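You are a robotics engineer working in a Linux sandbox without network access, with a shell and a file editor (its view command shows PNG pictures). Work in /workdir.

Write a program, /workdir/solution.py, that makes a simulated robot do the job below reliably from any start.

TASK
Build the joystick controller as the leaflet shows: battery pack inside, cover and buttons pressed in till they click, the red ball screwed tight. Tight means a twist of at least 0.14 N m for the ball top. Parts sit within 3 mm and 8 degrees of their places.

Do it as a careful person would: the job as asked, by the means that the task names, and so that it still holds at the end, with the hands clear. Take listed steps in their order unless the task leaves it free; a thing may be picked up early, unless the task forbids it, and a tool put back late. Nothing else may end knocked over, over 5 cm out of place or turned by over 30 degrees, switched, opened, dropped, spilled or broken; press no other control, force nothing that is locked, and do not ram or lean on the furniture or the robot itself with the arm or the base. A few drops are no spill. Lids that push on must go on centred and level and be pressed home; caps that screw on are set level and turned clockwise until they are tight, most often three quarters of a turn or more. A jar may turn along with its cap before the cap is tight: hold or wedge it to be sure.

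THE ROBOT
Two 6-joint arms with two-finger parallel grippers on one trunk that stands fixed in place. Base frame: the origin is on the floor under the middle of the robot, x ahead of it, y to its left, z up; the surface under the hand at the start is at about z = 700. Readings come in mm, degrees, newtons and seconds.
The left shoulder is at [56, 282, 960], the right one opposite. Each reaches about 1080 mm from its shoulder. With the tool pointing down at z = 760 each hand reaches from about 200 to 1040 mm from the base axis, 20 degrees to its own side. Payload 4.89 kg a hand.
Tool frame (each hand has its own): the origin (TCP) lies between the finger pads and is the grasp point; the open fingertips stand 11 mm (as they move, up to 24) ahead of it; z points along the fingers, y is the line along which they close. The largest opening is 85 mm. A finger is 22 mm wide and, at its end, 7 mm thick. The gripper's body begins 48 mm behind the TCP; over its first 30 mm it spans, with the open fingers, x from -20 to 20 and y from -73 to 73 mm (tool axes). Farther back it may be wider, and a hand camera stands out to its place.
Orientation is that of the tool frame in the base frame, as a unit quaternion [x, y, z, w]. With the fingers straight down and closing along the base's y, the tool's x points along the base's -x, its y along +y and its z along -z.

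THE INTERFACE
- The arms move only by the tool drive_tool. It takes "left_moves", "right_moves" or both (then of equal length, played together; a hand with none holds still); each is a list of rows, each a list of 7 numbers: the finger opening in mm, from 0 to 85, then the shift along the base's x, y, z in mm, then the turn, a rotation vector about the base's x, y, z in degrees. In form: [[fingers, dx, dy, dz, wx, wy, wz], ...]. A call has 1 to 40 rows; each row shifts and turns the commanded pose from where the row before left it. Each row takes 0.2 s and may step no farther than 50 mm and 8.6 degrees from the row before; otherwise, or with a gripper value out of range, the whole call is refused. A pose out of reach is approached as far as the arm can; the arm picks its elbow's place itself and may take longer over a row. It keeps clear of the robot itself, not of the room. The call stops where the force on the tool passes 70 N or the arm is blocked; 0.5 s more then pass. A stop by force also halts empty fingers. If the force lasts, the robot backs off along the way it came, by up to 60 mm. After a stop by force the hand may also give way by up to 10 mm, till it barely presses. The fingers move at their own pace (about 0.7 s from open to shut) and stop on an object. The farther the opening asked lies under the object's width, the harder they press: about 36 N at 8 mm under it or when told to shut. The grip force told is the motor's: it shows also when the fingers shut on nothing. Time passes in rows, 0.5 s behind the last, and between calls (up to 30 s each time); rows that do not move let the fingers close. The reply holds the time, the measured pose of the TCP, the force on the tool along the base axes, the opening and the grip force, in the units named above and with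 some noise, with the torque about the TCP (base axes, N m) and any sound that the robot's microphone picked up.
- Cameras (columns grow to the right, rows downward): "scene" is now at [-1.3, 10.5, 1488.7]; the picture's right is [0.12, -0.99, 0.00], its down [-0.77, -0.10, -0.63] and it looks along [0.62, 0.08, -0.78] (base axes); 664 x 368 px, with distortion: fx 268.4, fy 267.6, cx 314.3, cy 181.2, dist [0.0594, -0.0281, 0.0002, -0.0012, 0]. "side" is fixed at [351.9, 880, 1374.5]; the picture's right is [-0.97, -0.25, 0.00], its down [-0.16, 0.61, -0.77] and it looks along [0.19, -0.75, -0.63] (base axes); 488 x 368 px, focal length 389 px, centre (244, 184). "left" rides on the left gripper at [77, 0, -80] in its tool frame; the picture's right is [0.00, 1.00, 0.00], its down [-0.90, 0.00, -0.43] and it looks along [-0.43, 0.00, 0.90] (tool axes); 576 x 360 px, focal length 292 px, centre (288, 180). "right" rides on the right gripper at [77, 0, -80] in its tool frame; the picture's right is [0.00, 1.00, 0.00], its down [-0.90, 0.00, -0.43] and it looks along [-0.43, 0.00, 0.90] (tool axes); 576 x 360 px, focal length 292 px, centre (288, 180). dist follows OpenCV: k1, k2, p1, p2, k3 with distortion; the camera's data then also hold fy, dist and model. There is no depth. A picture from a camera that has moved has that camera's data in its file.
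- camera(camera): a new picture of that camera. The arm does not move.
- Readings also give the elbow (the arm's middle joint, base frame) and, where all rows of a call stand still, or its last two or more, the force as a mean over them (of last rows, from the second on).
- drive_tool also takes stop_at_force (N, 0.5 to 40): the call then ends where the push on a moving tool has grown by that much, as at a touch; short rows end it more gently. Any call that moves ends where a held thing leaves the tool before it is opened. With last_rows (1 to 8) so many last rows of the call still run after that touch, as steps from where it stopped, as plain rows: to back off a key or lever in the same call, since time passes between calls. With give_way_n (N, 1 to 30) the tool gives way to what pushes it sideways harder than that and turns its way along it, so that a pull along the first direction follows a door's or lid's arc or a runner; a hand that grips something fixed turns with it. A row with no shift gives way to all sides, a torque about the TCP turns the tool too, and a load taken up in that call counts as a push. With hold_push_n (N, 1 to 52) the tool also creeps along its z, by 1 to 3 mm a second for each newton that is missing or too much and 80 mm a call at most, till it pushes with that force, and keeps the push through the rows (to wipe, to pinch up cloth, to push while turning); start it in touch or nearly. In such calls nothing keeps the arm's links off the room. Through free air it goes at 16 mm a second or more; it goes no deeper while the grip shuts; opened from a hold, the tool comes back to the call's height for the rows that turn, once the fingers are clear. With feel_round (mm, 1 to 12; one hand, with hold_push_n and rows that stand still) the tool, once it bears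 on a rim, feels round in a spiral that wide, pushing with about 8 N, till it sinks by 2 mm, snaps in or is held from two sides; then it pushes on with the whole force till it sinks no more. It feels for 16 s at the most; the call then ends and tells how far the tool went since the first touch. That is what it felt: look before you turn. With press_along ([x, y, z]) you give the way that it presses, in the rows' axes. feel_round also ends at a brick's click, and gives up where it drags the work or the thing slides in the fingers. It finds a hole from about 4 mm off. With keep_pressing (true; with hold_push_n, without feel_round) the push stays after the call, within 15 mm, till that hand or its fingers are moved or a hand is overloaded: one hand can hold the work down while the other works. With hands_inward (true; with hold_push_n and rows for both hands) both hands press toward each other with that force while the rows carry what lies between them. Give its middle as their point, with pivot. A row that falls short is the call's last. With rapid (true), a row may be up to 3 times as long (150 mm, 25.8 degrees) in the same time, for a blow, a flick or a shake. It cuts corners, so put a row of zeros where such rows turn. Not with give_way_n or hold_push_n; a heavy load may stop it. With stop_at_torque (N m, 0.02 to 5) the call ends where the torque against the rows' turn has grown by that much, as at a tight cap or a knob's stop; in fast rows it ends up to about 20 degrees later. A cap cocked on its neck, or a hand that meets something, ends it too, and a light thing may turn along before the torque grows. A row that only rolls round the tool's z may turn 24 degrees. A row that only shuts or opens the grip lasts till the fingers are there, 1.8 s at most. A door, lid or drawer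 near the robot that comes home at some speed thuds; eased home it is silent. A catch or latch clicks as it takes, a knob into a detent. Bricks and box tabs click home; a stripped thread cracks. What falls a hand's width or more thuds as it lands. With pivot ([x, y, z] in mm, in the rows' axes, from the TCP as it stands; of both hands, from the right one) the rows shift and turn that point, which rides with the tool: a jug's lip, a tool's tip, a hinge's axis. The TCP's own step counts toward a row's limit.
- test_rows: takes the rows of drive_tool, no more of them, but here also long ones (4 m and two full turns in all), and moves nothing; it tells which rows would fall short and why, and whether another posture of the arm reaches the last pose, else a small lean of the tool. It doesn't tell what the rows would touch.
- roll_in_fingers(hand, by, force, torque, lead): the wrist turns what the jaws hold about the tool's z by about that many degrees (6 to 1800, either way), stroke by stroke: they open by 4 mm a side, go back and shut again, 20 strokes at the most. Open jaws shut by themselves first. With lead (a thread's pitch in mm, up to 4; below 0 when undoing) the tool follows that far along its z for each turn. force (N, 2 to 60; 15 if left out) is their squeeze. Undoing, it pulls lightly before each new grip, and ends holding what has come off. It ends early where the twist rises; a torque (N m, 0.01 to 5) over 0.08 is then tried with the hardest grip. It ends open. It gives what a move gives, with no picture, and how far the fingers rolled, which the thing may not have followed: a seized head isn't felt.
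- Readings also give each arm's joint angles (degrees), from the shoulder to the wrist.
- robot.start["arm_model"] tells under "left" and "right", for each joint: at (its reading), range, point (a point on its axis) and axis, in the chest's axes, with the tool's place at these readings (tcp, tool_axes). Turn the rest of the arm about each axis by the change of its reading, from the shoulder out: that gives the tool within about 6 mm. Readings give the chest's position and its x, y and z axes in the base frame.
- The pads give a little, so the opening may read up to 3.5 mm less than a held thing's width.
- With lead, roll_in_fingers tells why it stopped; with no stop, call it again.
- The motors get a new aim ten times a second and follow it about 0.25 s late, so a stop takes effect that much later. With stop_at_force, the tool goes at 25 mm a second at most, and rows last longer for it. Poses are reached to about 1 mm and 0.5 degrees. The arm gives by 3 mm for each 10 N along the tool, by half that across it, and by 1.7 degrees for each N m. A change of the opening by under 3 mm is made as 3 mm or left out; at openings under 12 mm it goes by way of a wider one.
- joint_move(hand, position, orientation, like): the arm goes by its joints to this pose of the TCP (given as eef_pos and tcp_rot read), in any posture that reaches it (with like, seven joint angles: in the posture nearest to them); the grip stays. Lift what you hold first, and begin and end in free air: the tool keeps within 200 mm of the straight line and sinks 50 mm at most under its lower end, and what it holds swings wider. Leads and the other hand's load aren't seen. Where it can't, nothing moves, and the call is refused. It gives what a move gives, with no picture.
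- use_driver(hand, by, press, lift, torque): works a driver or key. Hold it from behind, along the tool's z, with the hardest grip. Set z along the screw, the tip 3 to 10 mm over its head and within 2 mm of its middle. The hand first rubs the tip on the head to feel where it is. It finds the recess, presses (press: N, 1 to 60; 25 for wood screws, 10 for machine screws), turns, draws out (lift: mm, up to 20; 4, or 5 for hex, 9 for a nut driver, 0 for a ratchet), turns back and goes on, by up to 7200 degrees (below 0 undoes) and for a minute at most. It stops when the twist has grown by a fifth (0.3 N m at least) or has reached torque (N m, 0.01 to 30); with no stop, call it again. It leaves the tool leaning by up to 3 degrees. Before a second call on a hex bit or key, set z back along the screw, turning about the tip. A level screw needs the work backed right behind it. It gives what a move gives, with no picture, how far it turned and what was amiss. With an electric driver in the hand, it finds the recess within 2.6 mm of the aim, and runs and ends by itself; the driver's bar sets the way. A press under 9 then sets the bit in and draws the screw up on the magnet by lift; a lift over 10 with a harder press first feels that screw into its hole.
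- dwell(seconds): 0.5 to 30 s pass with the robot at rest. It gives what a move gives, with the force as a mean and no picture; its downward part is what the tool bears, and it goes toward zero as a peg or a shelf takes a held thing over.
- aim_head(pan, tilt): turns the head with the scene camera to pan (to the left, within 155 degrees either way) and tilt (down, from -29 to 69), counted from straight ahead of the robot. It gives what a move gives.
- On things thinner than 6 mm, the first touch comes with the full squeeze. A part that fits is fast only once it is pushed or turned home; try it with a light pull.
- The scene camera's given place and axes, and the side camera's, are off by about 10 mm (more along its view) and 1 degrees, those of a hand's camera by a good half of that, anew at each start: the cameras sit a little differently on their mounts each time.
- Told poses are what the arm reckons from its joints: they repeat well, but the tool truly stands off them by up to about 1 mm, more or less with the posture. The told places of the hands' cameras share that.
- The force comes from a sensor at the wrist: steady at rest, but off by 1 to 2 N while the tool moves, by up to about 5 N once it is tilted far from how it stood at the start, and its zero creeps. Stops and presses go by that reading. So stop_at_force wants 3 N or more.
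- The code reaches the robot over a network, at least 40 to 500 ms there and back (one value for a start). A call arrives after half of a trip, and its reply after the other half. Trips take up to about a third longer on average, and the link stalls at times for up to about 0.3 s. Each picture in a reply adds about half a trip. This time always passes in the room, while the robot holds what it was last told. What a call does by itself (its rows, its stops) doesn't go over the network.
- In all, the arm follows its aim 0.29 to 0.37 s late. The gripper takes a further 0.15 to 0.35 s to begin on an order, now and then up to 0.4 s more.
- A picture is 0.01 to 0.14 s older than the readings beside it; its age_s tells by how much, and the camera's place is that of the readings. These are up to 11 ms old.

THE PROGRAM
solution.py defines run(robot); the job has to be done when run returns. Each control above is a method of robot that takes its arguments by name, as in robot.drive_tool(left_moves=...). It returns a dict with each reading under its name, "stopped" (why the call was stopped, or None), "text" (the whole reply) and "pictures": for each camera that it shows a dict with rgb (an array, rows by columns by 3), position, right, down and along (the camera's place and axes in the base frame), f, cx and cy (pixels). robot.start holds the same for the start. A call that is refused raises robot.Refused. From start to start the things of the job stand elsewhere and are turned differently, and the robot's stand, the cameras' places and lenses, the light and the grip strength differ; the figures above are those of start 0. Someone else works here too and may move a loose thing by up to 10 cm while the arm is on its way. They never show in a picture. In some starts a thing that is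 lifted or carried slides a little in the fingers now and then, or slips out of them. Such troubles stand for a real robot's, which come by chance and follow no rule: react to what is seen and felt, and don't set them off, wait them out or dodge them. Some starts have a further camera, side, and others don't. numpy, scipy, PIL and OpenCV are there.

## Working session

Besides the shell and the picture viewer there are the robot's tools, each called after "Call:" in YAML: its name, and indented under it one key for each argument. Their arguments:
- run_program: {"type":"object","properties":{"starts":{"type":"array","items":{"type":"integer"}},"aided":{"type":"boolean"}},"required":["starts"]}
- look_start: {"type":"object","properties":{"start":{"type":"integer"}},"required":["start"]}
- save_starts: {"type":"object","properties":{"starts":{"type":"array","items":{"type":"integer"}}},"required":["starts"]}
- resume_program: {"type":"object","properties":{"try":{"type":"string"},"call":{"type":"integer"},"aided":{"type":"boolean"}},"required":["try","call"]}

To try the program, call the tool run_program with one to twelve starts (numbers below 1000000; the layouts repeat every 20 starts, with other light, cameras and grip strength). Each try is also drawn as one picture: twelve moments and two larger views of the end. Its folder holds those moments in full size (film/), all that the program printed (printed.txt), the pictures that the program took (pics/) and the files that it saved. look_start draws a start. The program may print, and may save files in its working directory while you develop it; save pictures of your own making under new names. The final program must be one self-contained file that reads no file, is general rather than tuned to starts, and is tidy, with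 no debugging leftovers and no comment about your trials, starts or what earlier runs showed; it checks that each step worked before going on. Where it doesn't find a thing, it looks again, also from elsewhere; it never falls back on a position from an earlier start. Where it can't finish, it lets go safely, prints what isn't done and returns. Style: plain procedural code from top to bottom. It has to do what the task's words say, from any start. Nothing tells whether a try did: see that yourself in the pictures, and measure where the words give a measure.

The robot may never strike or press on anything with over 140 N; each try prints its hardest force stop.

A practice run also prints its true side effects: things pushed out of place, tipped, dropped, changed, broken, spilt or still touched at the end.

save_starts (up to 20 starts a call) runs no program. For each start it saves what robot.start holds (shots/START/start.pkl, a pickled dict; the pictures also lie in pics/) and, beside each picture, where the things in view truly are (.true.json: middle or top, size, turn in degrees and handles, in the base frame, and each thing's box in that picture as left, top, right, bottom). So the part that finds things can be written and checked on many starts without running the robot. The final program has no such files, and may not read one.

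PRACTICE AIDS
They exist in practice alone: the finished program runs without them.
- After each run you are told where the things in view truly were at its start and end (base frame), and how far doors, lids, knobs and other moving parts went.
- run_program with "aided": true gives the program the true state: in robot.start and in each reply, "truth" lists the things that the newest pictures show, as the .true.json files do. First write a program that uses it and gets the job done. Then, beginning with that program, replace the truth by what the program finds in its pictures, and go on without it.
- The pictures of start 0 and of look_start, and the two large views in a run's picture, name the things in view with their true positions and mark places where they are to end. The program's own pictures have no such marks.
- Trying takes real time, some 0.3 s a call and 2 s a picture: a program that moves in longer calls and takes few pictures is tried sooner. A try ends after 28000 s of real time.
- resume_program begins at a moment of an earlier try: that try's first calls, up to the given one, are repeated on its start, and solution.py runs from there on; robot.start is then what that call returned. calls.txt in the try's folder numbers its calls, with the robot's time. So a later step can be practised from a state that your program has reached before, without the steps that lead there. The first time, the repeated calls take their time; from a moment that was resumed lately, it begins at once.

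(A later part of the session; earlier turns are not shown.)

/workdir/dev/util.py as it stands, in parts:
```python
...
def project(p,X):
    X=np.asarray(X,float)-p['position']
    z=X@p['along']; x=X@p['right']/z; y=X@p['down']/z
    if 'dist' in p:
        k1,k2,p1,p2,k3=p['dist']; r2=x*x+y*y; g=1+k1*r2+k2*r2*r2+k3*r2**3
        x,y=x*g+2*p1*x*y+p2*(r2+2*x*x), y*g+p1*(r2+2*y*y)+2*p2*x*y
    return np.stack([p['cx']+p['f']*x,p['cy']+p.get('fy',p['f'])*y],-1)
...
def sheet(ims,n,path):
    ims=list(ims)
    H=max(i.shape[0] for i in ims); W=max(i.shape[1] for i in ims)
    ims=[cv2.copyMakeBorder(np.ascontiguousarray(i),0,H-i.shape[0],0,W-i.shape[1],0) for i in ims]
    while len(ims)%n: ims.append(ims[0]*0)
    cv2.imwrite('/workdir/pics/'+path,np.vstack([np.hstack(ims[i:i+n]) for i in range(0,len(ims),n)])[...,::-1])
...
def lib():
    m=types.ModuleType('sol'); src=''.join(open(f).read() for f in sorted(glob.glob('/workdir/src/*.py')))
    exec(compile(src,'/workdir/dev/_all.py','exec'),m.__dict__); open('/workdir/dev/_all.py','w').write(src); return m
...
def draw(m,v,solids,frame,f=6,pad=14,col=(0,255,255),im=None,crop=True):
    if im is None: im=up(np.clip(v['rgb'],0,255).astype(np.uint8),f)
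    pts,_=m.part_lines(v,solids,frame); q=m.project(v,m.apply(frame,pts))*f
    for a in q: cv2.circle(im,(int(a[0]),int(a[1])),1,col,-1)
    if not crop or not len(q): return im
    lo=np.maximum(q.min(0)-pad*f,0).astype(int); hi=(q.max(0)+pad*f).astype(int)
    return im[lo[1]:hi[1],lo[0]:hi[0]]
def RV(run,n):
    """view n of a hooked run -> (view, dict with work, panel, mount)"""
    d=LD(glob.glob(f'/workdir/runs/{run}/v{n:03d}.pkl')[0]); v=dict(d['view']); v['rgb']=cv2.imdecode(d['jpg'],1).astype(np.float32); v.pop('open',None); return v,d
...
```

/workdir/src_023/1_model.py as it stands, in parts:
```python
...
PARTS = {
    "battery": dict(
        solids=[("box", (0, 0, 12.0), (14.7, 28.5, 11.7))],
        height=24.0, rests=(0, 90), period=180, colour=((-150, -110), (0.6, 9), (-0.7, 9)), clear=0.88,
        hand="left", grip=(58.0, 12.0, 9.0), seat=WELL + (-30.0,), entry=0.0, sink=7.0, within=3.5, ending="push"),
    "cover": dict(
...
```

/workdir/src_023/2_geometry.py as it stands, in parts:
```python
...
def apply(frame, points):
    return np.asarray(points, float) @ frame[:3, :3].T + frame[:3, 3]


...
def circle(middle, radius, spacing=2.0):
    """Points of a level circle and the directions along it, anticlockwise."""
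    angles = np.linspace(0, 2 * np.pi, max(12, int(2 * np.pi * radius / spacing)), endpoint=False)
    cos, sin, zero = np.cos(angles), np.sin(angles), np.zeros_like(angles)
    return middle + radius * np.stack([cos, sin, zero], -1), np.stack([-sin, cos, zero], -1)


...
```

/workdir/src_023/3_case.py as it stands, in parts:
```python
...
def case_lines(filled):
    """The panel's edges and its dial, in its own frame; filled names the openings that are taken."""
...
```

Call:
run_program:
  starts: [21,24,25,27,29,30,31,34,36,37,38,39]

```text
start 21: the program ran to its end; ended at 841 s after 395 calls; force stops 0; side effects: none; picture: runs/023_start21/film.png
truly, at the start (base frame, mm): battery pack middle [690.0, 275.0, 717.0], turned -90.0 degrees; lever sleeve middle [498.0, 428.0, 716.0], turned -140.0 degrees; dust washer middle [585.0, 235.0, 714.0], turned -90.0 degrees; red arcade button middle [648.0, -240.0, 721.0], turned 176.0 degrees; yellow arcade button middle [778.0, -330.0, 721.0], turned 176.0 degrees; green arcade button middle [716.0, -245.0, 721.0], turned 176.0 degrees; blue arcade button middle [710.0, -325.0, 721.0], turned 176.0 degrees; orange arcade button middle [642.0, -320.0, 721.0], turned 176.0 degrees; teal arcade button middle [580.0, -235.0, 721.0], turned 176.0 degrees; small white arcade button middle [574.0, -315.0, 721.0], turned 176.0 degrees; small pink arcade button middle [783.0, -250.0, 721.0], turned 176.0 degrees; battery cover middle [770.0, 275.0, 714.0], turned -90.0 degrees; ball top middle [637.0, 275.0, 721.0], turned -180.0 degrees; lever parts tray middle [675.0, 275.0, 708.0], turned -90.0 degrees; button tray middle [679.0, -282.0, 706.0], turned -94.0 degrees; joystick controller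 case middle [690.0, 0.0, 748.0], turned -90.0 degrees
truly, at the end (base frame, mm): battery pack middle [758.0, 70.0, 735.0], turned -89.0 degrees; lever sleeve middle [665.0, 78.0, 769.0], turned -128.0 degrees; dust washer middle [664.0, 78.0, 754.0], turned -90.0 degrees; red arcade button middle [692.0, -12.0, 747.0], turned 172.0 degrees; yellow arcade button middle [702.0, -56.0, 747.0], turned 173.0 degrees; green arcade button middle [692.0, -100.0, 747.0], turned 173.0 degrees; blue arcade button middle [638.0, -12.0, 747.0], turned 172.0 degrees; orange arcade button middle [648.0, -56.0, 747.0], turned 174.0 degrees; teal arcade button middle [638.0, -100.0, 747.0], turned 172.0 degrees; small white arcade button middle [758.0, -44.0, 747.0], turned -153.0 degrees; small pink arcade button middle [758.0, -94.0, 747.0], turned 170.0 degrees; battery cover middle [758.0, 71.0, 758.0], turned -90.0 degrees; ball top middle [665.0, 78.0, 802.0], turned 121.0 degrees; button tray middle [679.0, -282.0, 706.0], turned -94.0 degrees; lever parts tray middle [675.0, 275.0, 708.0], turned -90.0 degrees
The controller is built.
cpu 22 s, pictures 72

start 24: the program ran to its end; ended at 805 s after 392 calls; force stops 0; side effects: none; picture: runs/023_start24/film.png
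truly, at the start (base frame, mm): battery pack middle [690.0, 325.0, 717.0], turned -90.0 degrees; lever sleeve middle [585.0, 365.0, 721.0], turned -90.0 degrees; dust washer middle [585.0, 285.0, 714.0], turned -90.0 degrees; red arcade button middle [642.0, -232.0, 721.0], turned -177.0 degrees; yellow arcade button middle [782.0, -304.0, 721.0], turned -177.0 degrees; green arcade button middle [710.0, -228.0, 721.0], turned -177.0 degrees; blue arcade button middle [714.0, -308.0, 721.0], turned -177.0 degrees; orange arcade button middle [646.0, -312.0, 721.0], turned -177.0 degrees; teal arcade button middle [574.0, -236.0, 721.0], turned -177.0 degrees; small white arcade button middle [578.0, -316.0, 721.0], turned -177.0 degrees; small pink arcade button middle [778.0, -225.0, 721.0], turned -177.0 degrees; battery cover middle [770.0, 325.0, 714.0], turned -90.0 degrees; ball top middle [637.0, 325.0, 721.0], turned -180.0 degrees; joystick controller case middle [690.0, 50.0, 748.0], turned -90.0 degrees; lever parts tray middle [675.0, 325.0, 708.0], turned -90.0 degrees; button tray middle [678.0, -270.0, 706.0], turned -87.0 degrees
truly, at the end (base frame, mm): battery pack middle [759.0, 120.0, 735.0], turned -90.0 degrees; lever sleeve middle [665.0, 128.0, 769.0], turned -90.0 degrees; dust washer middle [665.0, 128.0, 754.0], turned -90.0 degrees; red arcade button middle [692.0, 39.0, 747.0], turned -177.0 degrees; yellow arcade button middle [702.0, -5.0, 747.0], turned -175.0 degrees; green arcade button middle [692.0, -49.0, 747.0], turned -176.0 degrees; blue arcade button middle [638.0, 39.0, 747.0], turned -175.0 degrees; orange arcade button middle [648.0, -5.0, 747.0], turned -175.0 degrees; teal arcade button middle [638.0, -49.0,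 747.0], turned -175.0 degrees; small white arcade button middle [758.0, 6.0, 747.0], turned -175.0 degrees; small pink arcade button middle [758.0, -44.0, 747.0], turned -175.0 degrees; battery cover middle [758.0, 121.0, 758.0], turned -90.0 degrees; ball top middle [665.0, 129.0, 802.0], turned 123.0 degrees; lever parts tray middle [675.0, 325.0, 708.0], turned -90.0 degrees; button tray middle [678.0, -270.0, 706.0], turned -87.0 degrees
The controller is built.
cpu 18 s, pictures 70

start 25: the program ran to its end; ended at 813 s after 369 calls; force stops 0; side effects: none; picture: runs/023_start25/film.png
truly, at the start (base frame, mm): battery pack middle [590.0, 275.0, 717.0], turned -90.0 degrees; lever sleeve middle [485.0, 315.0, 721.0], turned -90.0 degrees; dust washer middle [485.0, 235.0, 714.0], turned -90.0 degrees; red arcade button middle [541.0, -235.0, 721.0], turned -180.0 degrees; yellow arcade button middle [677.0, -315.0, 721.0], turned -180.0 degrees; green arcade button middle [609.0, -235.0, 721.0], turned 180.0 degrees; blue arcade button middle [609.0, -315.0, 721.0], turned 180.0 degrees; orange arcade button middle [541.0, -315.0, 721.0], turned -180.0 degrees; teal arcade button middle [473.0, -235.0, 721.0], turned -180.0 degrees; small white arcade button middle [473.0, -315.0, 721.0], turned 180.0 degrees; small pink arcade button middle [677.0, -235.0, 721.0], turned 180.0 degrees; battery cover middle [670.0, 275.0, 714.0], turned -90.0 degrees; ball top middle [537.0, 275.0, 721.0], turned -180.0 degrees; lever parts tray middle [575.0, 275.0, 708.0], turned -90.0 degrees; button tray middle [575.0, -275.0, 706.0], turned -90.0 degrees; game chip middle [861.0, 450.0, 837.0], turned 91.0 degrees
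truly, at the end (base frame, mm): battery pack middle [657.0, 70.0, 735.0], turned -90.0 degrees; lever sleeve middle [565.0, 78.0, 769.0], turned -91.0 degrees; dust washer middle [565.0, 78.0, 754.0], turned -90.0 degrees; red arcade button middle [592.0, -11.0, 747.0], turned 180.0 degrees; yellow arcade button middle [602.0, -55.0, 747.0], turned 180.0 degrees; green arcade button middle [592.0, -99.0, 747.0], turned -180.0 degrees; blue arcade button middle [538.0, -11.0, 747.0], turned 180.0 degrees; orange arcade button middle [548.0, -55.0, 747.0], turned 179.0 degrees; teal arcade button middle [538.0, -99.0, 747.0], turned -171.0 degrees; small white arcade button middle [658.0, -44.0, 747.0], turned -179.0 degrees; small pink arcade button middle [658.0, -94.0, 747.0], turned 180.0 degrees; battery cover middle [657.0, 71.0, 758.0], turned -90.0 degrees; ball top middle [564.0, 79.0, 802.0], turned 122.0 degrees; lever parts tray middle [575.0, 275.0, 708.0], turned -90.0 degrees; button tray middle [575.0, -275.0, 706.0], turned -90.0 degrees; game chip middle [760.0, 510.0, 703.0], turned 90.0 degrees
The controller is built.
cpu 20 s, pictures 68

start 27: the program ran to its end; ended at 791 s after 386 calls; force stops 0; side effects: none; picture: runs/023_start27/film.png
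truly, at the start (base frame, mm): battery pack middle [640.0, 375.0, 717.0], turned -90.0 degrees; lever sleeve middle [535.0, 415.0, 721.0], turned -90.0 degrees; dust washer middle [535.0, 335.0, 714.0], turned -90.0 degrees; red arcade button middle [591.0, -135.0, 721.0], turned -180.0 degrees; yellow arcade button middle [727.0, -215.0, 721.0], turned -180.0 degrees; green arcade button middle [659.0, -135.0, 721.0], turned 180.0 degrees; blue arcade button middle [659.0, -215.0, 721.0], turned 180.0 degrees; orange arcade button middle [591.0, -215.0, 721.0], turned -180.0 degrees; teal arcade button middle [523.0, -135.0, 721.0], turned -180.0 degrees; small white arcade button middle [523.0, -215.0, 721.0], turned 180.0 degrees; small pink arcade button middle [727.0, -135.0, 721.0], turned 180.0 degrees; battery cover middle [720.0, 375.0, 714.0], turned -90.0 degrees; ball top middle [587.0, 375.0, 721.0], turned -180.0 degrees; button tray middle [625.0, -175.0, 706.0], turned -90.0 degrees; lever parts tray middle [625.0, 375.0, 708.0], turned -90.0 degrees; joystick controller case middle [640.0, 100.0, 748.0], turned -90.0 degrees
truly, at the end (base frame, mm): battery pack middle [708.0, 171.0, 735.0], turned -89.0 degrees; lever sleeve middle [615.0, 179.0, 769.0], turned -90.0 degrees; dust washer middle [615.0, 179.0, 754.0], turned -90.0 degrees; red arcade button middle [642.0, 89.0, 747.0], turned 180.0 degrees; yellow arcade button middle [652.0, 45.0, 747.0], turned 179.0 degrees; green arcade button middle [642.0, 1.0, 747.0], turned -180.0 degrees; blue arcade button middle [588.0, 89.0, 747.0], turned 180.0 degrees; orange arcade button middle [598.0, 45.0, 747.0], turned -178.0 degrees; teal arcade button middle [588.0, 1.0, 747.0], turned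 -179.0 degrees; small white arcade button middle [708.0, 56.0, 747.0], turned 179.0 degrees; small pink arcade button middle [708.0, 6.0, 747.0], turned 95.0 degrees; battery cover middle [708.0, 171.0, 758.0], turned -90.0 degrees; ball top middle [615.0, 179.0, 802.0], turned 121.0 degrees; lever parts tray middle [625.0, 375.0, 708.0], turned -90.0 degrees; game chip middle [810.0, 530.0, 703.0], turned 90.0 degrees; game chip middle [810.0, 490.0, 703.0], turned 90.0 degrees
The controller is built.
cpu 20 s, pictures 71

start 29: the program ran to its end; ended at 782 s after 373 calls; force stops 0; side effects: none; picture: runs/023_start29/film.png
truly, at the start (base frame, mm): battery pack middle [643.0, 294.0, 717.0], turned -90.0 degrees; lever sleeve middle [538.0, 334.0, 721.0], turned -90.0 degrees; dust washer middle [538.0, 254.0, 714.0], turned -90.0 degrees; red arcade button middle [591.0, -235.0, 721.0], turned -180.0 degrees; yellow arcade button middle [727.0, -315.0, 721.0], turned -180.0 degrees; green arcade button middle [659.0, -235.0, 721.0], turned 180.0 degrees; blue arcade button middle [659.0, -315.0, 721.0], turned 180.0 degrees; orange arcade button middle [591.0, -315.0, 721.0], turned -180.0 degrees; teal arcade button middle [523.0, -235.0, 721.0], turned -180.0 degrees; small white arcade button middle [523.0, -315.0, 721.0], turned 180.0 degrees; small pink arcade button middle [727.0, -235.0, 721.0], turned 180.0 degrees; battery cover middle [723.0, 294.0, 714.0], turned -90.0 degrees; ball top middle [590.0, 294.0, 721.0], turned 180.0 degrees; joystick controller case middle [640.0, 0.0, 748.0], turned -90.0 degrees; lever parts tray middle [628.0, 294.0, 708.0], turned -90.0 degrees; button tray middle [625.0, -275.0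, 706.0], turned -90.0 degrees
truly, at the end (base frame, mm): battery pack middle [709.0, 69.0, 735.0], turned -90.0 degrees; lever sleeve middle [615.0, 78.0, 769.0], turned -90.0 degrees; dust washer middle [614.0, 78.0, 754.0], turned -90.0 degrees; red arcade button middle [642.0, -12.0, 747.0], turned 180.0 degrees; yellow arcade button middle [652.0, -56.0, 747.0], turned -180.0 degrees; green arcade button middle [642.0, -100.0, 747.0], turned 179.0 degrees; blue arcade button middle [588.0, -12.0, 747.0], turned 180.0 degrees; orange arcade button middle [598.0, -56.0, 747.0], turned 180.0 degrees; teal arcade button middle [588.0, -100.0, 747.0], turned 180.0 degrees; small white arcade button middle [708.0, -45.0, 747.0], turned -179.0 degrees; small pink arcade button middle [708.0, -95.0, 747.0], turned -179.0 degrees; battery cover middle [708.0, 70.0, 758.0], turned -90.0 degrees; ball top middle [615.0, 78.0, 802.0], turned 122.0 degrees; lever parts tray middle [628.0, 294.0, 708.0], turned -90.0 degrees; button tray middle [625.0, -275.0, 706.0], turned -90.0 degrees; game chip middle [810.0, 510.0, 703.0], turned 90.0 degrees
The controller is built.
cpu 18 s, pictures 67

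start 30: the program ran to its end; ended at 839 s after 395 calls; force stops 0; side effects: none; picture: runs/023_start30/film.png
truly, at the start (base frame, mm): battery pack middle [742.0, 307.0, 717.0], turned -91.0 degrees; lever sleeve middle [619.0, 463.0, 716.0], turned 8.0 degrees; dust washer middle [636.0, 270.0, 714.0], turned -91.0 degrees; red arcade button middle [691.0, -185.0, 721.0], turned -180.0 degrees; yellow arcade button middle [827.0, -265.0, 721.0], turned -180.0 degrees; green arcade button middle [759.0, -185.0, 721.0], turned -180.0 degrees; blue arcade button middle [759.0, -265.0, 721.0], turned -180.0 degrees; orange arcade button middle [691.0, -265.0, 721.0], turned -180.0 degrees; teal arcade button middle [623.0, -185.0, 721.0], turned -180.0 degrees; small white arcade button middle [623.0, -265.0, 721.0], turned -180.0 degrees; small pink arcade button middle [827.0, -185.0, 721.0], turned -180.0 degrees; battery cover middle [821.0, 305.0, 714.0], turned -91.0 degrees; ball top middle [689.0, 308.0, 721.0], turned 179.0 degrees; button tray middle [725.0, -225.0, 706.0], turned -90.0 degrees; lever parts tray middle [727.0, 308.0, 708.0], turned -91.0 degrees; joystick controller case middle [740.0, 50.0, 748.0], turned -90.0 degrees
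truly, at the end (base frame, mm): battery pack middle [807.0, 120.0, 735.0], turned -89.0 degrees; lever sleeve middle [714.0, 128.0, 769.0], turned 12.0 degrees; dust washer middle [715.0, 128.0, 754.0], turned -92.0 degrees; red arcade button middle [741.0, 38.0, 747.0], turned 179.0 degrees; yellow arcade button middle [752.0, -6.0, 747.0], turned 180.0 degrees; green arcade button middle [742.0, -50.0, 747.0], turned 179.0 degrees; blue arcade button middle [687.0, 38.0, 747.0], turned 179.0 degrees; orange arcade button middle [698.0, -6.0, 747.0], turned -179.0 degrees; teal arcade button middle [688.0, -50.0, 747.0], turned 174.0 degrees; small white arcade button middle [808.0, 6.0, 747.0], turned -180.0 degrees; small pink arcade button middle [808.0, -44.0, 747.0], turned 180.0 degrees; battery cover middle [807.0, 121.0, 758.0], turned -90.0 degrees; ball top middle [714.0, 128.0, 802.0], turned 121.0 degrees; lever parts tray middle [727.0, 308.0, 708.0], turned -91.0 degrees
The controller is built.
cpu 19 s, pictures 72

start 31: the program ran to its end; ended at 832 s after 371 calls; force stops 0; side effects: none; picture: runs/023_start31/film.png
truly, at the start (base frame, mm): battery pack middle [640.0, 325.0, 717.0], turned -90.0 degrees; lever sleeve middle [535.0, 365.0, 721.0], turned -90.0 degrees; dust washer middle [535.0, 285.0, 714.0], turned -90.0 degrees; red arcade button middle [590.0, -195.0, 721.0], turned -179.0 degrees; yellow arcade button middle [727.0, -274.0, 721.0], turned -179.0 degrees; green arcade button middle [658.0, -195.0, 721.0], turned -179.0 degrees; blue arcade button middle [659.0, -275.0, 721.0], turned -179.0 degrees; orange arcade button middle [591.0, -275.0, 721.0], turned -179.0 degrees; teal arcade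 button middle [522.0, -196.0, 721.0], turned -179.0 degrees; small white arcade button middle [523.0, -276.0, 721.0], turned -179.0 degrees; small pink arcade button middle [726.0, -194.0, 721.0], turned -179.0 degrees; battery cover middle [720.0, 325.0, 714.0], turned -90.0 degrees; ball top middle [587.0, 325.0, 721.0], turned -180.0 degrees; button tray middle [624.0, -235.0, 706.0], turned -89.0 degrees; lever parts tray middle [625.0, 325.0, 708.0], turned -90.0 degrees; joystick controller case middle [640.0, 50.0, 748.0], turned -90.0 degrees
truly, at the end (base frame, mm): battery pack middle [709.0, 119.0, 735.0], turned -90.0 degrees; lever sleeve middle [615.0, 128.0, 769.0], turned -91.0 degrees; dust washer middle [615.0, 128.0, 754.0], turned -90.0 degrees; red arcade button middle [642.0, 38.0, 747.0], turned 179.0 degrees; yellow arcade button middle [652.0, -6.0, 747.0], turned 180.0 degrees; green arcade button middle [642.0, -50.0, 747.0], turned 180.0 degrees; blue arcade button middle [588.0, 38.0, 747.0], turned -179.0 degrees; orange arcade button middle [598.0, -6.0, 747.0], turned -179.0 degrees; teal arcade button middle [588.0, -50.0, 747.0], turned 170.0 degrees; small white arcade button middle [708.0, 5.0, 747.0], turned -178.0 degrees; small pink arcade button middle [708.0, -45.0, 747.0], turned -180.0 degrees; battery cover middle [708.0, 120.0, 758.0], turned -90.0 degrees; ball top middle [615.0, 128.0, 802.0], turned 113.0 degrees; lever parts tray middle [625.0, 325.0, 708.0], turned -90.0 degrees; button tray middle [624.0, -235.0, 706.0], turned -89.0 degrees; game chip middle [810.0, 520.0, 703.0], turned 90.0 degrees
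The controller is built.
cpu 20 s, pictures 69

start 34: the program ran to its end; ended at 913 s after 373 calls; force stops 0; side effects: none; picture: runs/023_start34/film.png
truly, at the start (base frame, mm): battery pack middle [640.0, 325.0, 717.0], turned -90.0 degrees; lever sleeve middle [500.0, 472.0, 716.0], turned -147.0 degrees; dust washer middle [535.0, 285.0, 714.0], turned -90.0 degrees; red arcade button middle [589.0, -179.0, 721.0], turned -177.0 degrees; yellow arcade button middle [728.0, -253.0, 721.0], turned -177.0 degrees; green arcade button middle [657.0, -176.0, 721.0], turned -177.0 degrees; blue arcade button middle [661.0, -256.0, 721.0], turned -177.0 degrees; orange arcade button middle [593.0, -259.0, 721.0], turned -177.0 degrees; teal arcade button middle [521.0, -182.0, 721.0], turned -177.0 degrees; small white arcade button middle [525.0, -262.0, 721.0], turned -177.0 degrees; small pink arcade button middle [725.0, -173.0, 721.0], turned -177.0 degrees; battery cover middle [720.0, 325.0, 714.0], turned -90.0 degrees; ball top middle [587.0, 325.0, 721.0], turned -180.0 degrees; button tray middle [625.0, -217.0, 706.0], turned -87.0 degrees; lever parts tray middle [625.0, 325.0, 708.0], turned -90.0 degrees; joystick controller case middle [640.0, 50.0, 748.0], turned -90.0 degrees
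truly, at the end (base frame, mm): battery pack middle [707.0, 121.0, 735.0], turned -90.0 degrees; lever sleeve middle [614.0, 128.0, 769.0], turned -146.0 degrees; dust washer middle [614.0, 128.0, 754.0], turned -90.0 degrees; red arcade button middle [642.0, 38.0, 747.0], turned -177.0 degrees; yellow arcade button middle [652.0, -6.0, 747.0], turned -176.0 degrees; green arcade button middle [642.0, -50.0, 747.0], turned -176.0 degrees; blue arcade button middle [588.0, 38.0, 747.0], turned -177.0 degrees; orange arcade button middle [598.0, -6.0, 747.0], turned -174.0 degrees; teal arcade button middle [588.0, -50.0, 747.0], turned -176.0 degrees; small white arcade button middle [708.0, 5.0, 747.0], turned -178.0 degrees; small pink arcade button middle [708.0, -45.0, 747.0], turned -174.0 degrees; battery cover middle [707.0, 120.0, 758.0], turned -89.0 degrees; ball top middle [614.0, 128.0, 802.0], turned 122.0 degrees; lever parts tray middle [625.0, 325.0, 708.0], turned -90.0 degrees; game chip middle [810.0, 520.0, 703.0], turned 90.0 degrees; game chip middle [810.0, 480.0, 703.0], turned 90.0 degrees
The controller is built.
cpu 19 s, pictures 70

start 36: the program ran to its end; ended at 879 s after 376 calls; force stops 0; side effects: none; picture: runs/023_start36/film.png
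truly, at the start (base frame, mm): battery pack middle [590.0, 325.0, 717.0], turned -90.0 degrees; lever sleeve middle [485.0, 365.0, 721.0], turned -90.0 degrees; dust washer middle [485.0, 285.0, 714.0], turned -90.0 degrees; red arcade button middle [549.0, -186.0, 721.0], turned -178.0 degrees; yellow arcade button middle [687.0, -263.0, 721.0], turned -178.0 degrees; green arcade button middle [617.0, -185.0, 721.0], turned -178.0 degrees; blue arcade button middle [619.0, -265.0, 721.0], turned -178.0 degrees; orange arcade button middle [551.0, -266.0, 721.0], turned -178.0 degrees; teal arcade button middle [481.0, -188.0, 721.0], turned -178.0 degrees; small white arcade button middle [483.0, -268.0, 721.0], turned -178.0 degrees; small pink arcade button middle [685.0, -183.0, 721.0], turned -178.0 degrees; battery cover middle [670.0, 325.0, 714.0], turned -90.0 degrees; ball top middle [537.0, 325.0, 721.0], turned -180.0 degrees; button tray middle [584.0, -225.0, 706.0], turned -88.0 degrees; lever parts tray middle [575.0, 325.0, 708.0], turned -90.0 degrees; joystick controller case middle [590.0, 50.0, 748.0], turned -90.0 degrees
truly, at the end (base frame, mm): battery pack middle [657.0, 121.0, 735.0], turned -89.0 degrees; lever sleeve middle [564.0, 128.0, 769.0], turned -109.0 degrees; dust washer middle [564.0, 128.0, 754.0], turned -90.0 degrees; red arcade button middle [592.0, 39.0, 747.0], turned -178.0 degrees; yellow arcade button middle [602.0, -5.0, 747.0], turned -177.0 degrees; green arcade button middle [592.0, -49.0, 747.0], turned -178.0 degrees; blue arcade button middle [538.0, 39.0, 747.0], turned -177.0 degrees; orange arcade button middle [548.0, -5.0, 747.0], turned -177.0 degrees; teal arcade button middle [538.0, -49.0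, 747.0], turned -178.0 degrees; small white arcade button middle [658.0, 6.0, 747.0], turned -177.0 degrees; small pink arcade button middle [658.0, -44.0, 747.0], turned -177.0 degrees; battery cover middle [658.0, 121.0, 758.0], turned -90.0 degrees; ball top middle [565.0, 129.0, 802.0], turned 122.0 degrees; lever parts tray middle [575.0, 325.0, 708.0], turned -90.0 degrees; game chip middle [760.0, 520.0, 703.0], turned 90.0 degrees; game chip middle [760.0, 560.0, 703.0], turned 90.0 degrees
The controller is built.
cpu 19 s, pictures 67

start 37: the program ran to its end; ended at 754 s after 372 calls; force stops 0; side effects: none; picture: runs/023_start37/film.png
truly, at the start (base frame, mm): battery pack middle [690.0, 325.0, 717.0], turned -90.0 degrees; lever sleeve middle [553.0, 472.0, 716.0], turned 5.0 degrees; dust washer middle [585.0, 285.0, 714.0], turned -90.0 degrees; red arcade button middle [651.0, -189.0, 721.0], turned 177.0 degrees; yellow arcade button middle [782.0, -276.0, 721.0], turned 177.0 degrees; green arcade button middle [718.0, -193.0, 721.0], turned 177.0 degrees; blue arcade button middle [714.0, -272.0, 721.0], turned 177.0 degrees; orange arcade button middle [646.0, -269.0, 721.0], turned 177.0 degrees; teal arcade button middle [583.0, -185.0, 721.0], turned 177.0 degrees; small white arcade button middle [578.0, -265.0, 721.0], turned 177.0 degrees; small pink arcade button middle [786.0, -196.0, 721.0], turned 177.0 degrees; battery cover middle [770.0, 325.0, 714.0], turned -90.0 degrees; ball top middle [637.0, 325.0, 721.0], turned -180.0 degrees; lever parts tray middle [675.0, 325.0, 708.0], turned -90.0 degrees; joystick controller case middle [690.0, 50.0, 748.0], turned -90.0 degrees; game chip middle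 [860.0, 400.0, 703.0], turned 90.0 degrees
truly, at the end (base frame, mm): battery pack middle [757.0, 120.0, 735.0], turned -89.0 degrees; lever sleeve middle [664.0, 128.0, 769.0], turned 9.0 degrees; dust washer middle [664.0, 128.0, 754.0], turned -90.0 degrees; red arcade button middle [691.0, 38.0, 747.0], turned 175.0 degrees; yellow arcade button middle [702.0, -6.0, 747.0], turned 175.0 degrees; green arcade button middle [692.0, -50.0, 747.0], turned 176.0 degrees; blue arcade button middle [637.0, 38.0, 747.0], turned 176.0 degrees; orange arcade button middle [648.0, -6.0, 747.0], turned 175.0 degrees; teal arcade button middle [638.0, -50.0, 747.0], turned 175.0 degrees; small white arcade button middle [758.0, 5.0, 747.0], turned 176.0 degrees; small pink arcade button middle [758.0, -45.0, 747.0], turned 173.0 degrees; battery cover middle [757.0, 120.0, 758.0], turned -90.0 degrees; ball top middle [664.0, 128.0, 802.0], turned 123.0 degrees; lever parts tray middle [675.0, 325.0, 708.0], turned -90.0 degrees
The controller is built.
cpu 19 s, pictures 67

start 38: the program ran to its end; ended at 836 s after 379 calls; force stops 0; side effects: none; picture: runs/023_start38/film.png
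truly, at the start (base frame, mm): battery pack middle [590.0, 175.0, 717.0], turned -90.0 degrees; lever sleeve middle [485.0, 215.0, 721.0], turned -90.0 degrees; dust washer middle [485.0, 135.0, 714.0], turned -90.0 degrees; red arcade button middle [548.0, -365.0, 721.0], turned 180.0 degrees; yellow arcade button middle [683.0, -446.0, 721.0], turned 180.0 degrees; green arcade button middle [616.0, -366.0, 721.0], turned 180.0 degrees; blue arcade button middle [615.0, -446.0, 721.0], turned 180.0 degrees; orange arcade button middle [547.0, -445.0, 721.0], turned 180.0 degrees; teal arcade button middle [480.0, -365.0, 721.0], turned 180.0 degrees; small white arcade button middle [479.0, -445.0, 721.0], turned 180.0 degrees; small pink arcade button middle [684.0, -366.0, 721.0], turned 180.0 degrees; battery cover middle [670.0, 175.0, 714.0], turned -90.0 degrees; ball top middle [537.0, 175.0, 721.0], turned -180.0 degrees; joystick controller case middle [590.0, -100.0, 748.0], turned -90.0 degrees; button tray middle [582.0, -405.0, 706.0], turned -90.0 degrees; lever parts tray middle [575.0, 175.0, 708.0], turned -90.0 degrees
truly, at the end (base frame, mm): battery pack middle [658.0, -30.0, 735.0], turned -90.0 degrees; lever sleeve middle [565.0, -22.0, 769.0], turned -90.0 degrees; dust washer middle [564.0, -22.0, 754.0], turned -90.0 degrees; red arcade button middle [592.0, -111.0, 747.0], turned 180.0 degrees; yellow arcade button middle [602.0, -155.0, 747.0], turned 180.0 degrees; green arcade button middle [592.0, -199.0, 747.0], turned 179.0 degrees; blue arcade button middle [538.0, -111.0, 747.0], turned 179.0 degrees; orange arcade button middle [548.0, -155.0, 747.0], turned 179.0 degrees; teal arcade button middle [538.0, -199.0, 747.0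], turned 179.0 degrees; small white arcade button middle [658.0, -144.0, 747.0], turned 180.0 degrees; small pink arcade button middle [658.0, -194.0, 747.0], turned 180.0 degrees; battery cover middle [658.0, -29.0, 758.0], turned -90.0 degrees; ball top middle [565.0, -21.0, 802.0], turned 123.0 degrees; button tray middle [582.0, -405.0, 706.0], turned -90.0 degrees; game chip middle [760.0, 530.0, 703.0], turned 90.0 degrees; game chip middle [760.0, 490.0, 703.0], turned 90.0 degrees
The controller is built.
cpu 19 s, pictures 68

start 39: the program ran to its end; ended at 826 s after 369 calls; force stops 0; side effects: none; picture: runs/023_start39/film.png
truly, at the start (base frame, mm): battery pack middle [640.0, 275.0, 717.0], turned -90.0 degrees; lever sleeve middle [535.0, 315.0, 721.0], turned -90.0 degrees; dust washer middle [535.0, 235.0, 714.0], turned -90.0 degrees; red arcade button middle [590.0, -259.0, 721.0], turned -175.0 degrees; yellow arcade button middle [733.0, -327.0, 721.0], turned -175.0 degrees; green arcade button middle [658.0, -253.0, 721.0], turned -175.0 degrees; blue arcade button middle [665.0, -333.0, 721.0], turned -175.0 degrees; orange arcade button middle [597.0, -339.0, 721.0], turned -175.0 degrees; teal arcade button middle [522.0, -266.0, 721.0], turned -175.0 degrees; small white arcade button middle [530.0, -345.0, 721.0], turned -175.0 degrees; small pink arcade button middle [726.0, -247.0, 721.0], turned -175.0 degrees; battery cover middle [720.0, 275.0, 714.0], turned -90.0 degrees; ball top middle [587.0, 275.0, 721.0], turned -180.0 degrees; button tray middle [628.0, -296.0, 706.0], turned -85.0 degrees; lever parts tray middle [625.0, 275.0, 708.0], turned -90.0 degrees; joystick controller case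 middle [640.0, 0.0, 748.0], turned -90.0 degrees
truly, at the end (base frame, mm): battery pack middle [705.0, 71.0, 735.0], turned -90.0 degrees; lever sleeve middle [613.0, 78.0, 769.0], turned -90.0 degrees; dust washer middle [613.0, 79.0, 754.0], turned -90.0 degrees; red arcade button middle [640.0, -12.0, 747.0], turned -172.0 degrees; yellow arcade button middle [650.0, -56.0, 747.0], turned -172.0 degrees; green arcade button middle [640.0, -100.0, 747.0], turned -170.0 degrees; blue arcade button middle [586.0, -12.0, 747.0], turned -170.0 degrees; orange arcade button middle [596.0, -56.0, 747.0], turned -172.0 degrees; teal arcade button middle [586.0, -100.0, 747.0], turned -172.0 degrees; small white arcade button middle [706.0, -45.0, 747.0], turned -172.0 degrees; small pink arcade button middle [706.0, -95.0, 747.0], turned -174.0 degrees; battery cover middle [706.0, 70.0, 758.0], turned -90.0 degrees; ball top middle [613.0, 78.0, 802.0], turned 122.0 degrees; button tray middle [628.0, -296.0, 706.0], turned -85.0 degrees; lever parts tray middle [625.0, 275.0, 708.0], turned -90.0 degrees; game chip middle [810.0, 510.0, 703.0], turned 90.0 degrees
The controller is built.
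cpu 19 s, pictures 68
```

```bash
cd /workdir
python3 dev/sumlog.py '023*' | cut -c1-400
```

```text
runs/023_start21 | white: 3p Tfail 4p T 1p L H | sleeve: 5p T 1p L 1p s=0.05
    sits [] [] [] [] [] [] [] [] [] [] 0.0 -0.1 -0.3 | feel ['washer']
runs/023_start24 | teal: 2p Tfail 4p T 1p L H
    sits [] [] [] [] [] [] [] [] [] [] 0.7 0.3 -0.2 | feel []
runs/023_start25 | 
    sits [] [] [] [] [] [] [] [] [] [] 0.9 0.8 -0.6 | feel ['washer']
runs/023_start27 | pink: 2p Tfail 4p T 1p L H
    sits [] [] [] [] [] [] [] [] [] [] 1.0 0.5 -0.1 | feel []
runs/023_start29 | 
    sits [] [] [] [] [] [] [] [] [] [] 0.1 -0.7 -0.5 | feel []
runs/023_start30 | cover: 3p T 1p SLID f 1p f 1p f L H | teal: 2p Tfail 4p T 1p L H
    sits [] [] [] [] [] [] [] [] [] [] 0.7 1.0 -0.3 | feel ['cover']
runs/023_start31 | battery: 4p T 1p trackfail REFIND_CASE 2p L H
    sits [] [] [] [] [] [] [] [] [] [] 0.9 0.3 1.1 | feel []
runs/023_start34 | blue: 2p Tfail 4p T 1p L H
    sits [] [] [] [] [] [] [] [] [] [] 0.2 -0.4 -0.8 | feel []
runs/023_start36 | 
    sits [] [] [] [] [] [] [] [] [] [] -0.7 -0.1 -0.5 | feel ['white']
runs/023_start37 | 
    sits [] [] [] [] [] [] [] [] [] [] 0.5 0.4 0.0 | feel []
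runs/023_start38 | 
    sits [] [] [] [] [] [] [] [] [] [] 0.5 -0.4 -0.2 | feel []
runs/023_start39 | 
    sits [] [] [] [] [] [] [] [] [] [] 0.0 1.0 -0.0 | feel ['blue', 'washer']
```

```bash
cd /workdir && sed -n '/> fit_in  cover/,/< fit_in/p' runs/023_start30/log.txt | sed -n '/> take/,$p' | sed 's/ \+/ /g; s/array//g; s/\.0,/,/g' | cut -c1-210 | grep -v '^ . drive l (30, (\[-\?0\.[0-9]* *, *-\?0\.[0-9]* *, 0' | head -50; echo; sed -n '/> fit_in  battery/,/< fit_in/p' runs/023_start31/log.txt | sed -n '/> lead_in/,/< lead_in/p' | sed 's/ \+/ /g; s/array//g' | grep -v drive | cut -c1-200; grep 'case P' runs/023_start31/log.txt | head -5
```

```text
 > take cover P[822.3 303.8 704.5] z[-0. -0. 1.] y-1.5 view16 R[ 0. -0. -2.] 54.00
 . drive l (54, ([-27.5, -0.2, -14. , 0. , 0. , -1.5])) at [822.3, 303.4, 871.3] F [0.7, -0.1, 0.3] w 54.1 t 90.6
 . drive l (54, ([ 0. , 0. , -89.8, 0. , 0. , 0. ])) at [822.5, 303.4, 780.6] F [0, -0.6, 0.4] w 54.1 t 92.0
 . drive l (54, ([ 0., 0., -25., 0., 0., 0.])) {'stop_at_force': 5} at [822.7, 303.2, 755.8] F [0.4, -0.1, 0.7] w 54.1 t 94.0
 picture 17 
 < refit cover = (P[821.9 303.9 705.4] z[-0. 0. 1.] y-1.9, 0.66)
 . drive l (54, ([ -0.4, 0.1, -21.1, 0. , 0. , 0. ])) {'stop_at_force': 5} at [821.6, 303.2, 735.6] F [-0.1, -0.5, 0.1] w 54.1 t 97.0
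 picture 18 
 < refit cover = (P[821.6 304.4 705.4] z[-0. 0. 1.] y-1.3, 0.58)
 . drive l (30, ([ 0., 0., 12., 0., 0., 0.])) at [821.9, 303, 747.2] F [-0.3, -0.3, -0.2] w 40.0 t 101.0
 . drive l (30, ([ 0. , 0. , 58.1, 0. , 0. , 0. ])) at [821.3, 303, 805.6] F [-0.2, 0.1, 0.0] w 40.0 t 102.5
 < take = True
 > lead_in 
 . drive l (30, ([ -14.6, -184.4, 0.1, -0. , -0. , 1.7])) at [806.7, 119.7, 805.8] F [-0.1, 0, 0.0] w 40.0 t 105.1
 picture 19 
 < check_grip cover P[ 0. 0. 30.4] z[-0. -0. -1.] y0.0 CHANGED P[-0.5 -0.1 29.9] z[ 0.07 0. -1. ] y-0.0
 case P[739.3 49.4 753.4] z[0. 0. 1.] y0.0 share 1.00
 < track_case = True
 . drive l (30, ([ 1.8, -0. , -19.5, -0. , 4.2, -0.2])) at [808.7, 119.4, 786.0] F [-0.3, -0.4, 0.3] w 40.0 t 107.5
 . drive l (30, ([ 0., 0., -7., 0., 0., 0.])) {'stop_at_force': 4} at [809.2, 119.5, 782.7] F [0, 0, 1.8] w 40.0 t 109.4
 . drive l (30, ([ 0., 0., 15., 0., 0., 0.])) at [810.6, 119.9, 795.2] F [-0.3, -0.6, -0.3] w 40.0 t 116.8
 . drive l (30, ([ 0.4, 0.2, 8.1, -0. , 0.1, -0. ])) at [810.8, 119.8, 803.5] F [0.3, -0.4, 0.3] w 40.0 t 118.0
 picture 20 
 < check_grip cover P[-0.5 -0.1 29.9] z[ 0.07 0. -1. ] y-0.0 
 case P[739.6 49.2 753.4] z[0. 0. 1.] y0.2 share 0.88
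 < track_case = True
 . drive l (30, ([ -1.4, -0.4, -19.2, 0.1, 0.3, 0.2])) at [809.8, 119.8, 784.3] F [0, -0.6, 0.4] w 40.0 t 120.2
 . drive l (30, ([ 0., 0., -7., 0., 0., 0.])) {'stop_at_force': 4} at [809.9, 119.5, 782.5] F [-0.6, -0.4, 2.8] w 40.0 t 123.3
 . drive l (30, ([ 0. , 0. , 15.2, 0. , 0. , 0. ])) at [810.6, 119.7, 795.9] F [0, -1, 0.1] w 40.0 t 130.5
 . drive l (30, ([0.2, 0.1, 8.1, 0. , 0.1, 0.1])) at [811.6, 119.8, 803.7] F [0, -0.5, 0.2] w 40.0 t 131.6
 picture 21 
 < check_grip cover P[-0.5 -0.1 29.9] z[ 0.07 0. -1. ] y-0.0 
 case P[739.8 49.2 753.4] z[0. 0. 1.] y0.1 share 0.99
 < track_case = True
 . drive l (30, ([ -1.2, -0.3, -19.1, 0.2, -0.1, 0.1])) at [809.3, 119.8, 784.8] F [0.1, -0.7, 0.7] w 40.0 t 134.1
 . drive l (30, ([ 0., 0., -7., 0., 0., 0.])) {'stop_at_force': 4} at [810.2, 119.6, 782.2] F [-0.9, -0.3, 2.0] w 40.0 t 135.9
 < lead_in = True
 . drive l (46, ([0., 0., 0., 0., 0., 0.])) at [808.7, 119.1, 780.8] F [-0.1, -0.6, 0.1] w 46.0 t 145.3
 . drive l (46, ([-0.1, 0.1, 29. , 0. , 0. , 0. ])) at [808.5, 119.2, 809.9] F [0, -0.4, 0.2] w 46.0 t 146.5
 > press_home cover 0
 . drive l (0, ([-1. , 0.3, 2.8, -0.2, -3.4, 0. ])) at [808.1, 119.3, 812.9] F [0.1, -0.2, -0.2] w 0.0 t 148.3
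 . drive l (0, ([ 0., 0., -25., 0., 0., 0.])) {'stop_at_force': 4} at [808.3, 119.3, 792.5] F [-0.3, -0.4, 1.4] w 0.0 t 151.6
 . drive l (0, ([0., 0., 0., 0., 0., 0.])) {'hold_push_n': 15} at [808.2, 119.7, 791.3] F [-1.2, 1.8, 13.8] w 0.0 t 153.4 heard: snap
 . drive l (0, ([ 0., 0., 45., 0., 0., 0.])) at [808.1, 119.5, 829.7] F [0.7, -0.2, -0.5] w 0.0 t 154.7
 . drive l (0, ([0.1, 0.2, 6.6, 0. , 0. , 0. ])) at [807.9, 119.6, 835.8] F [0.3, -0.5, -0.4] w 0.0 t 155.7
 < press_home = True
 < fit_in = None

 > lead_in 
 picture 15 
 < check_grip battery P[ 0.2 -0. 28.8] z[-0. 0. -1.] y0.0 
 case P[638.6 50.2 753.6] z[0. 0. 1.] y0.2 share 0.51
 case P[638.6 50.2 753.6] z[0. 0. 1.] y0.2 share 0.51
 < track_case = False
 > refind_case 
 picture 16 
 case P[640.1 49.6 753.6] z[0. 0. 1.] y0.1 share 0.99
 < track_case = True
 < refind_case = None
 picture 17 
 < check_grip battery P[ 0.2 -0. 28.8] z[-0. 0. -1.] y0.0 
 case P[639.8 49.7 753.6] z[0. 0. 1.] y0.2 share 0.79
 < track_case = True
 < lead_in = True
    case P[650.4  43.2 747.3] z[0. 0. 1.] y-0.0 share 0.97
    case P[640.6  49.3 754.2] z[0. 0. 1.] y0.6 share 0.97
    case P[640.5  47.7 758.6] z[0. 0. 1.] y-0.8 share 0.98
    case P[639.9  49.3 753.6] z[0. 0. 1.] y0.1 share 0.98
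     case P[638.6  50.2 753.6] z[0. 0. 1.] y0.2 share 0.51
```

```bash
cd /workdir && python3 - <<'E'
import sys; sys.path.insert(0,'dev')
from util import *
m=lib(); ims=[]
for run,n in (('023_start30',19),('023_start30',20),('023_start31',15),('023_start31',17)):
    v,d=RV(run,n); L=d['load']
    im=draw(m,v,m.PARTS[L['name']]['solids'],v['tool']@L['pose'],f=2,crop=False)
    for (p,w),r in m.case_lines(d['work']['done']):
        for a in m.project(v,m.apply(d['work']['case'],p))*2: cv2.circle(im,(int(a[0]),int(a[1])),1,(0,255,0),-1)
    ims.append(im[100:620,200:950])
sheet(ims,2,'c.png')
E
```

```text
(no output)
```

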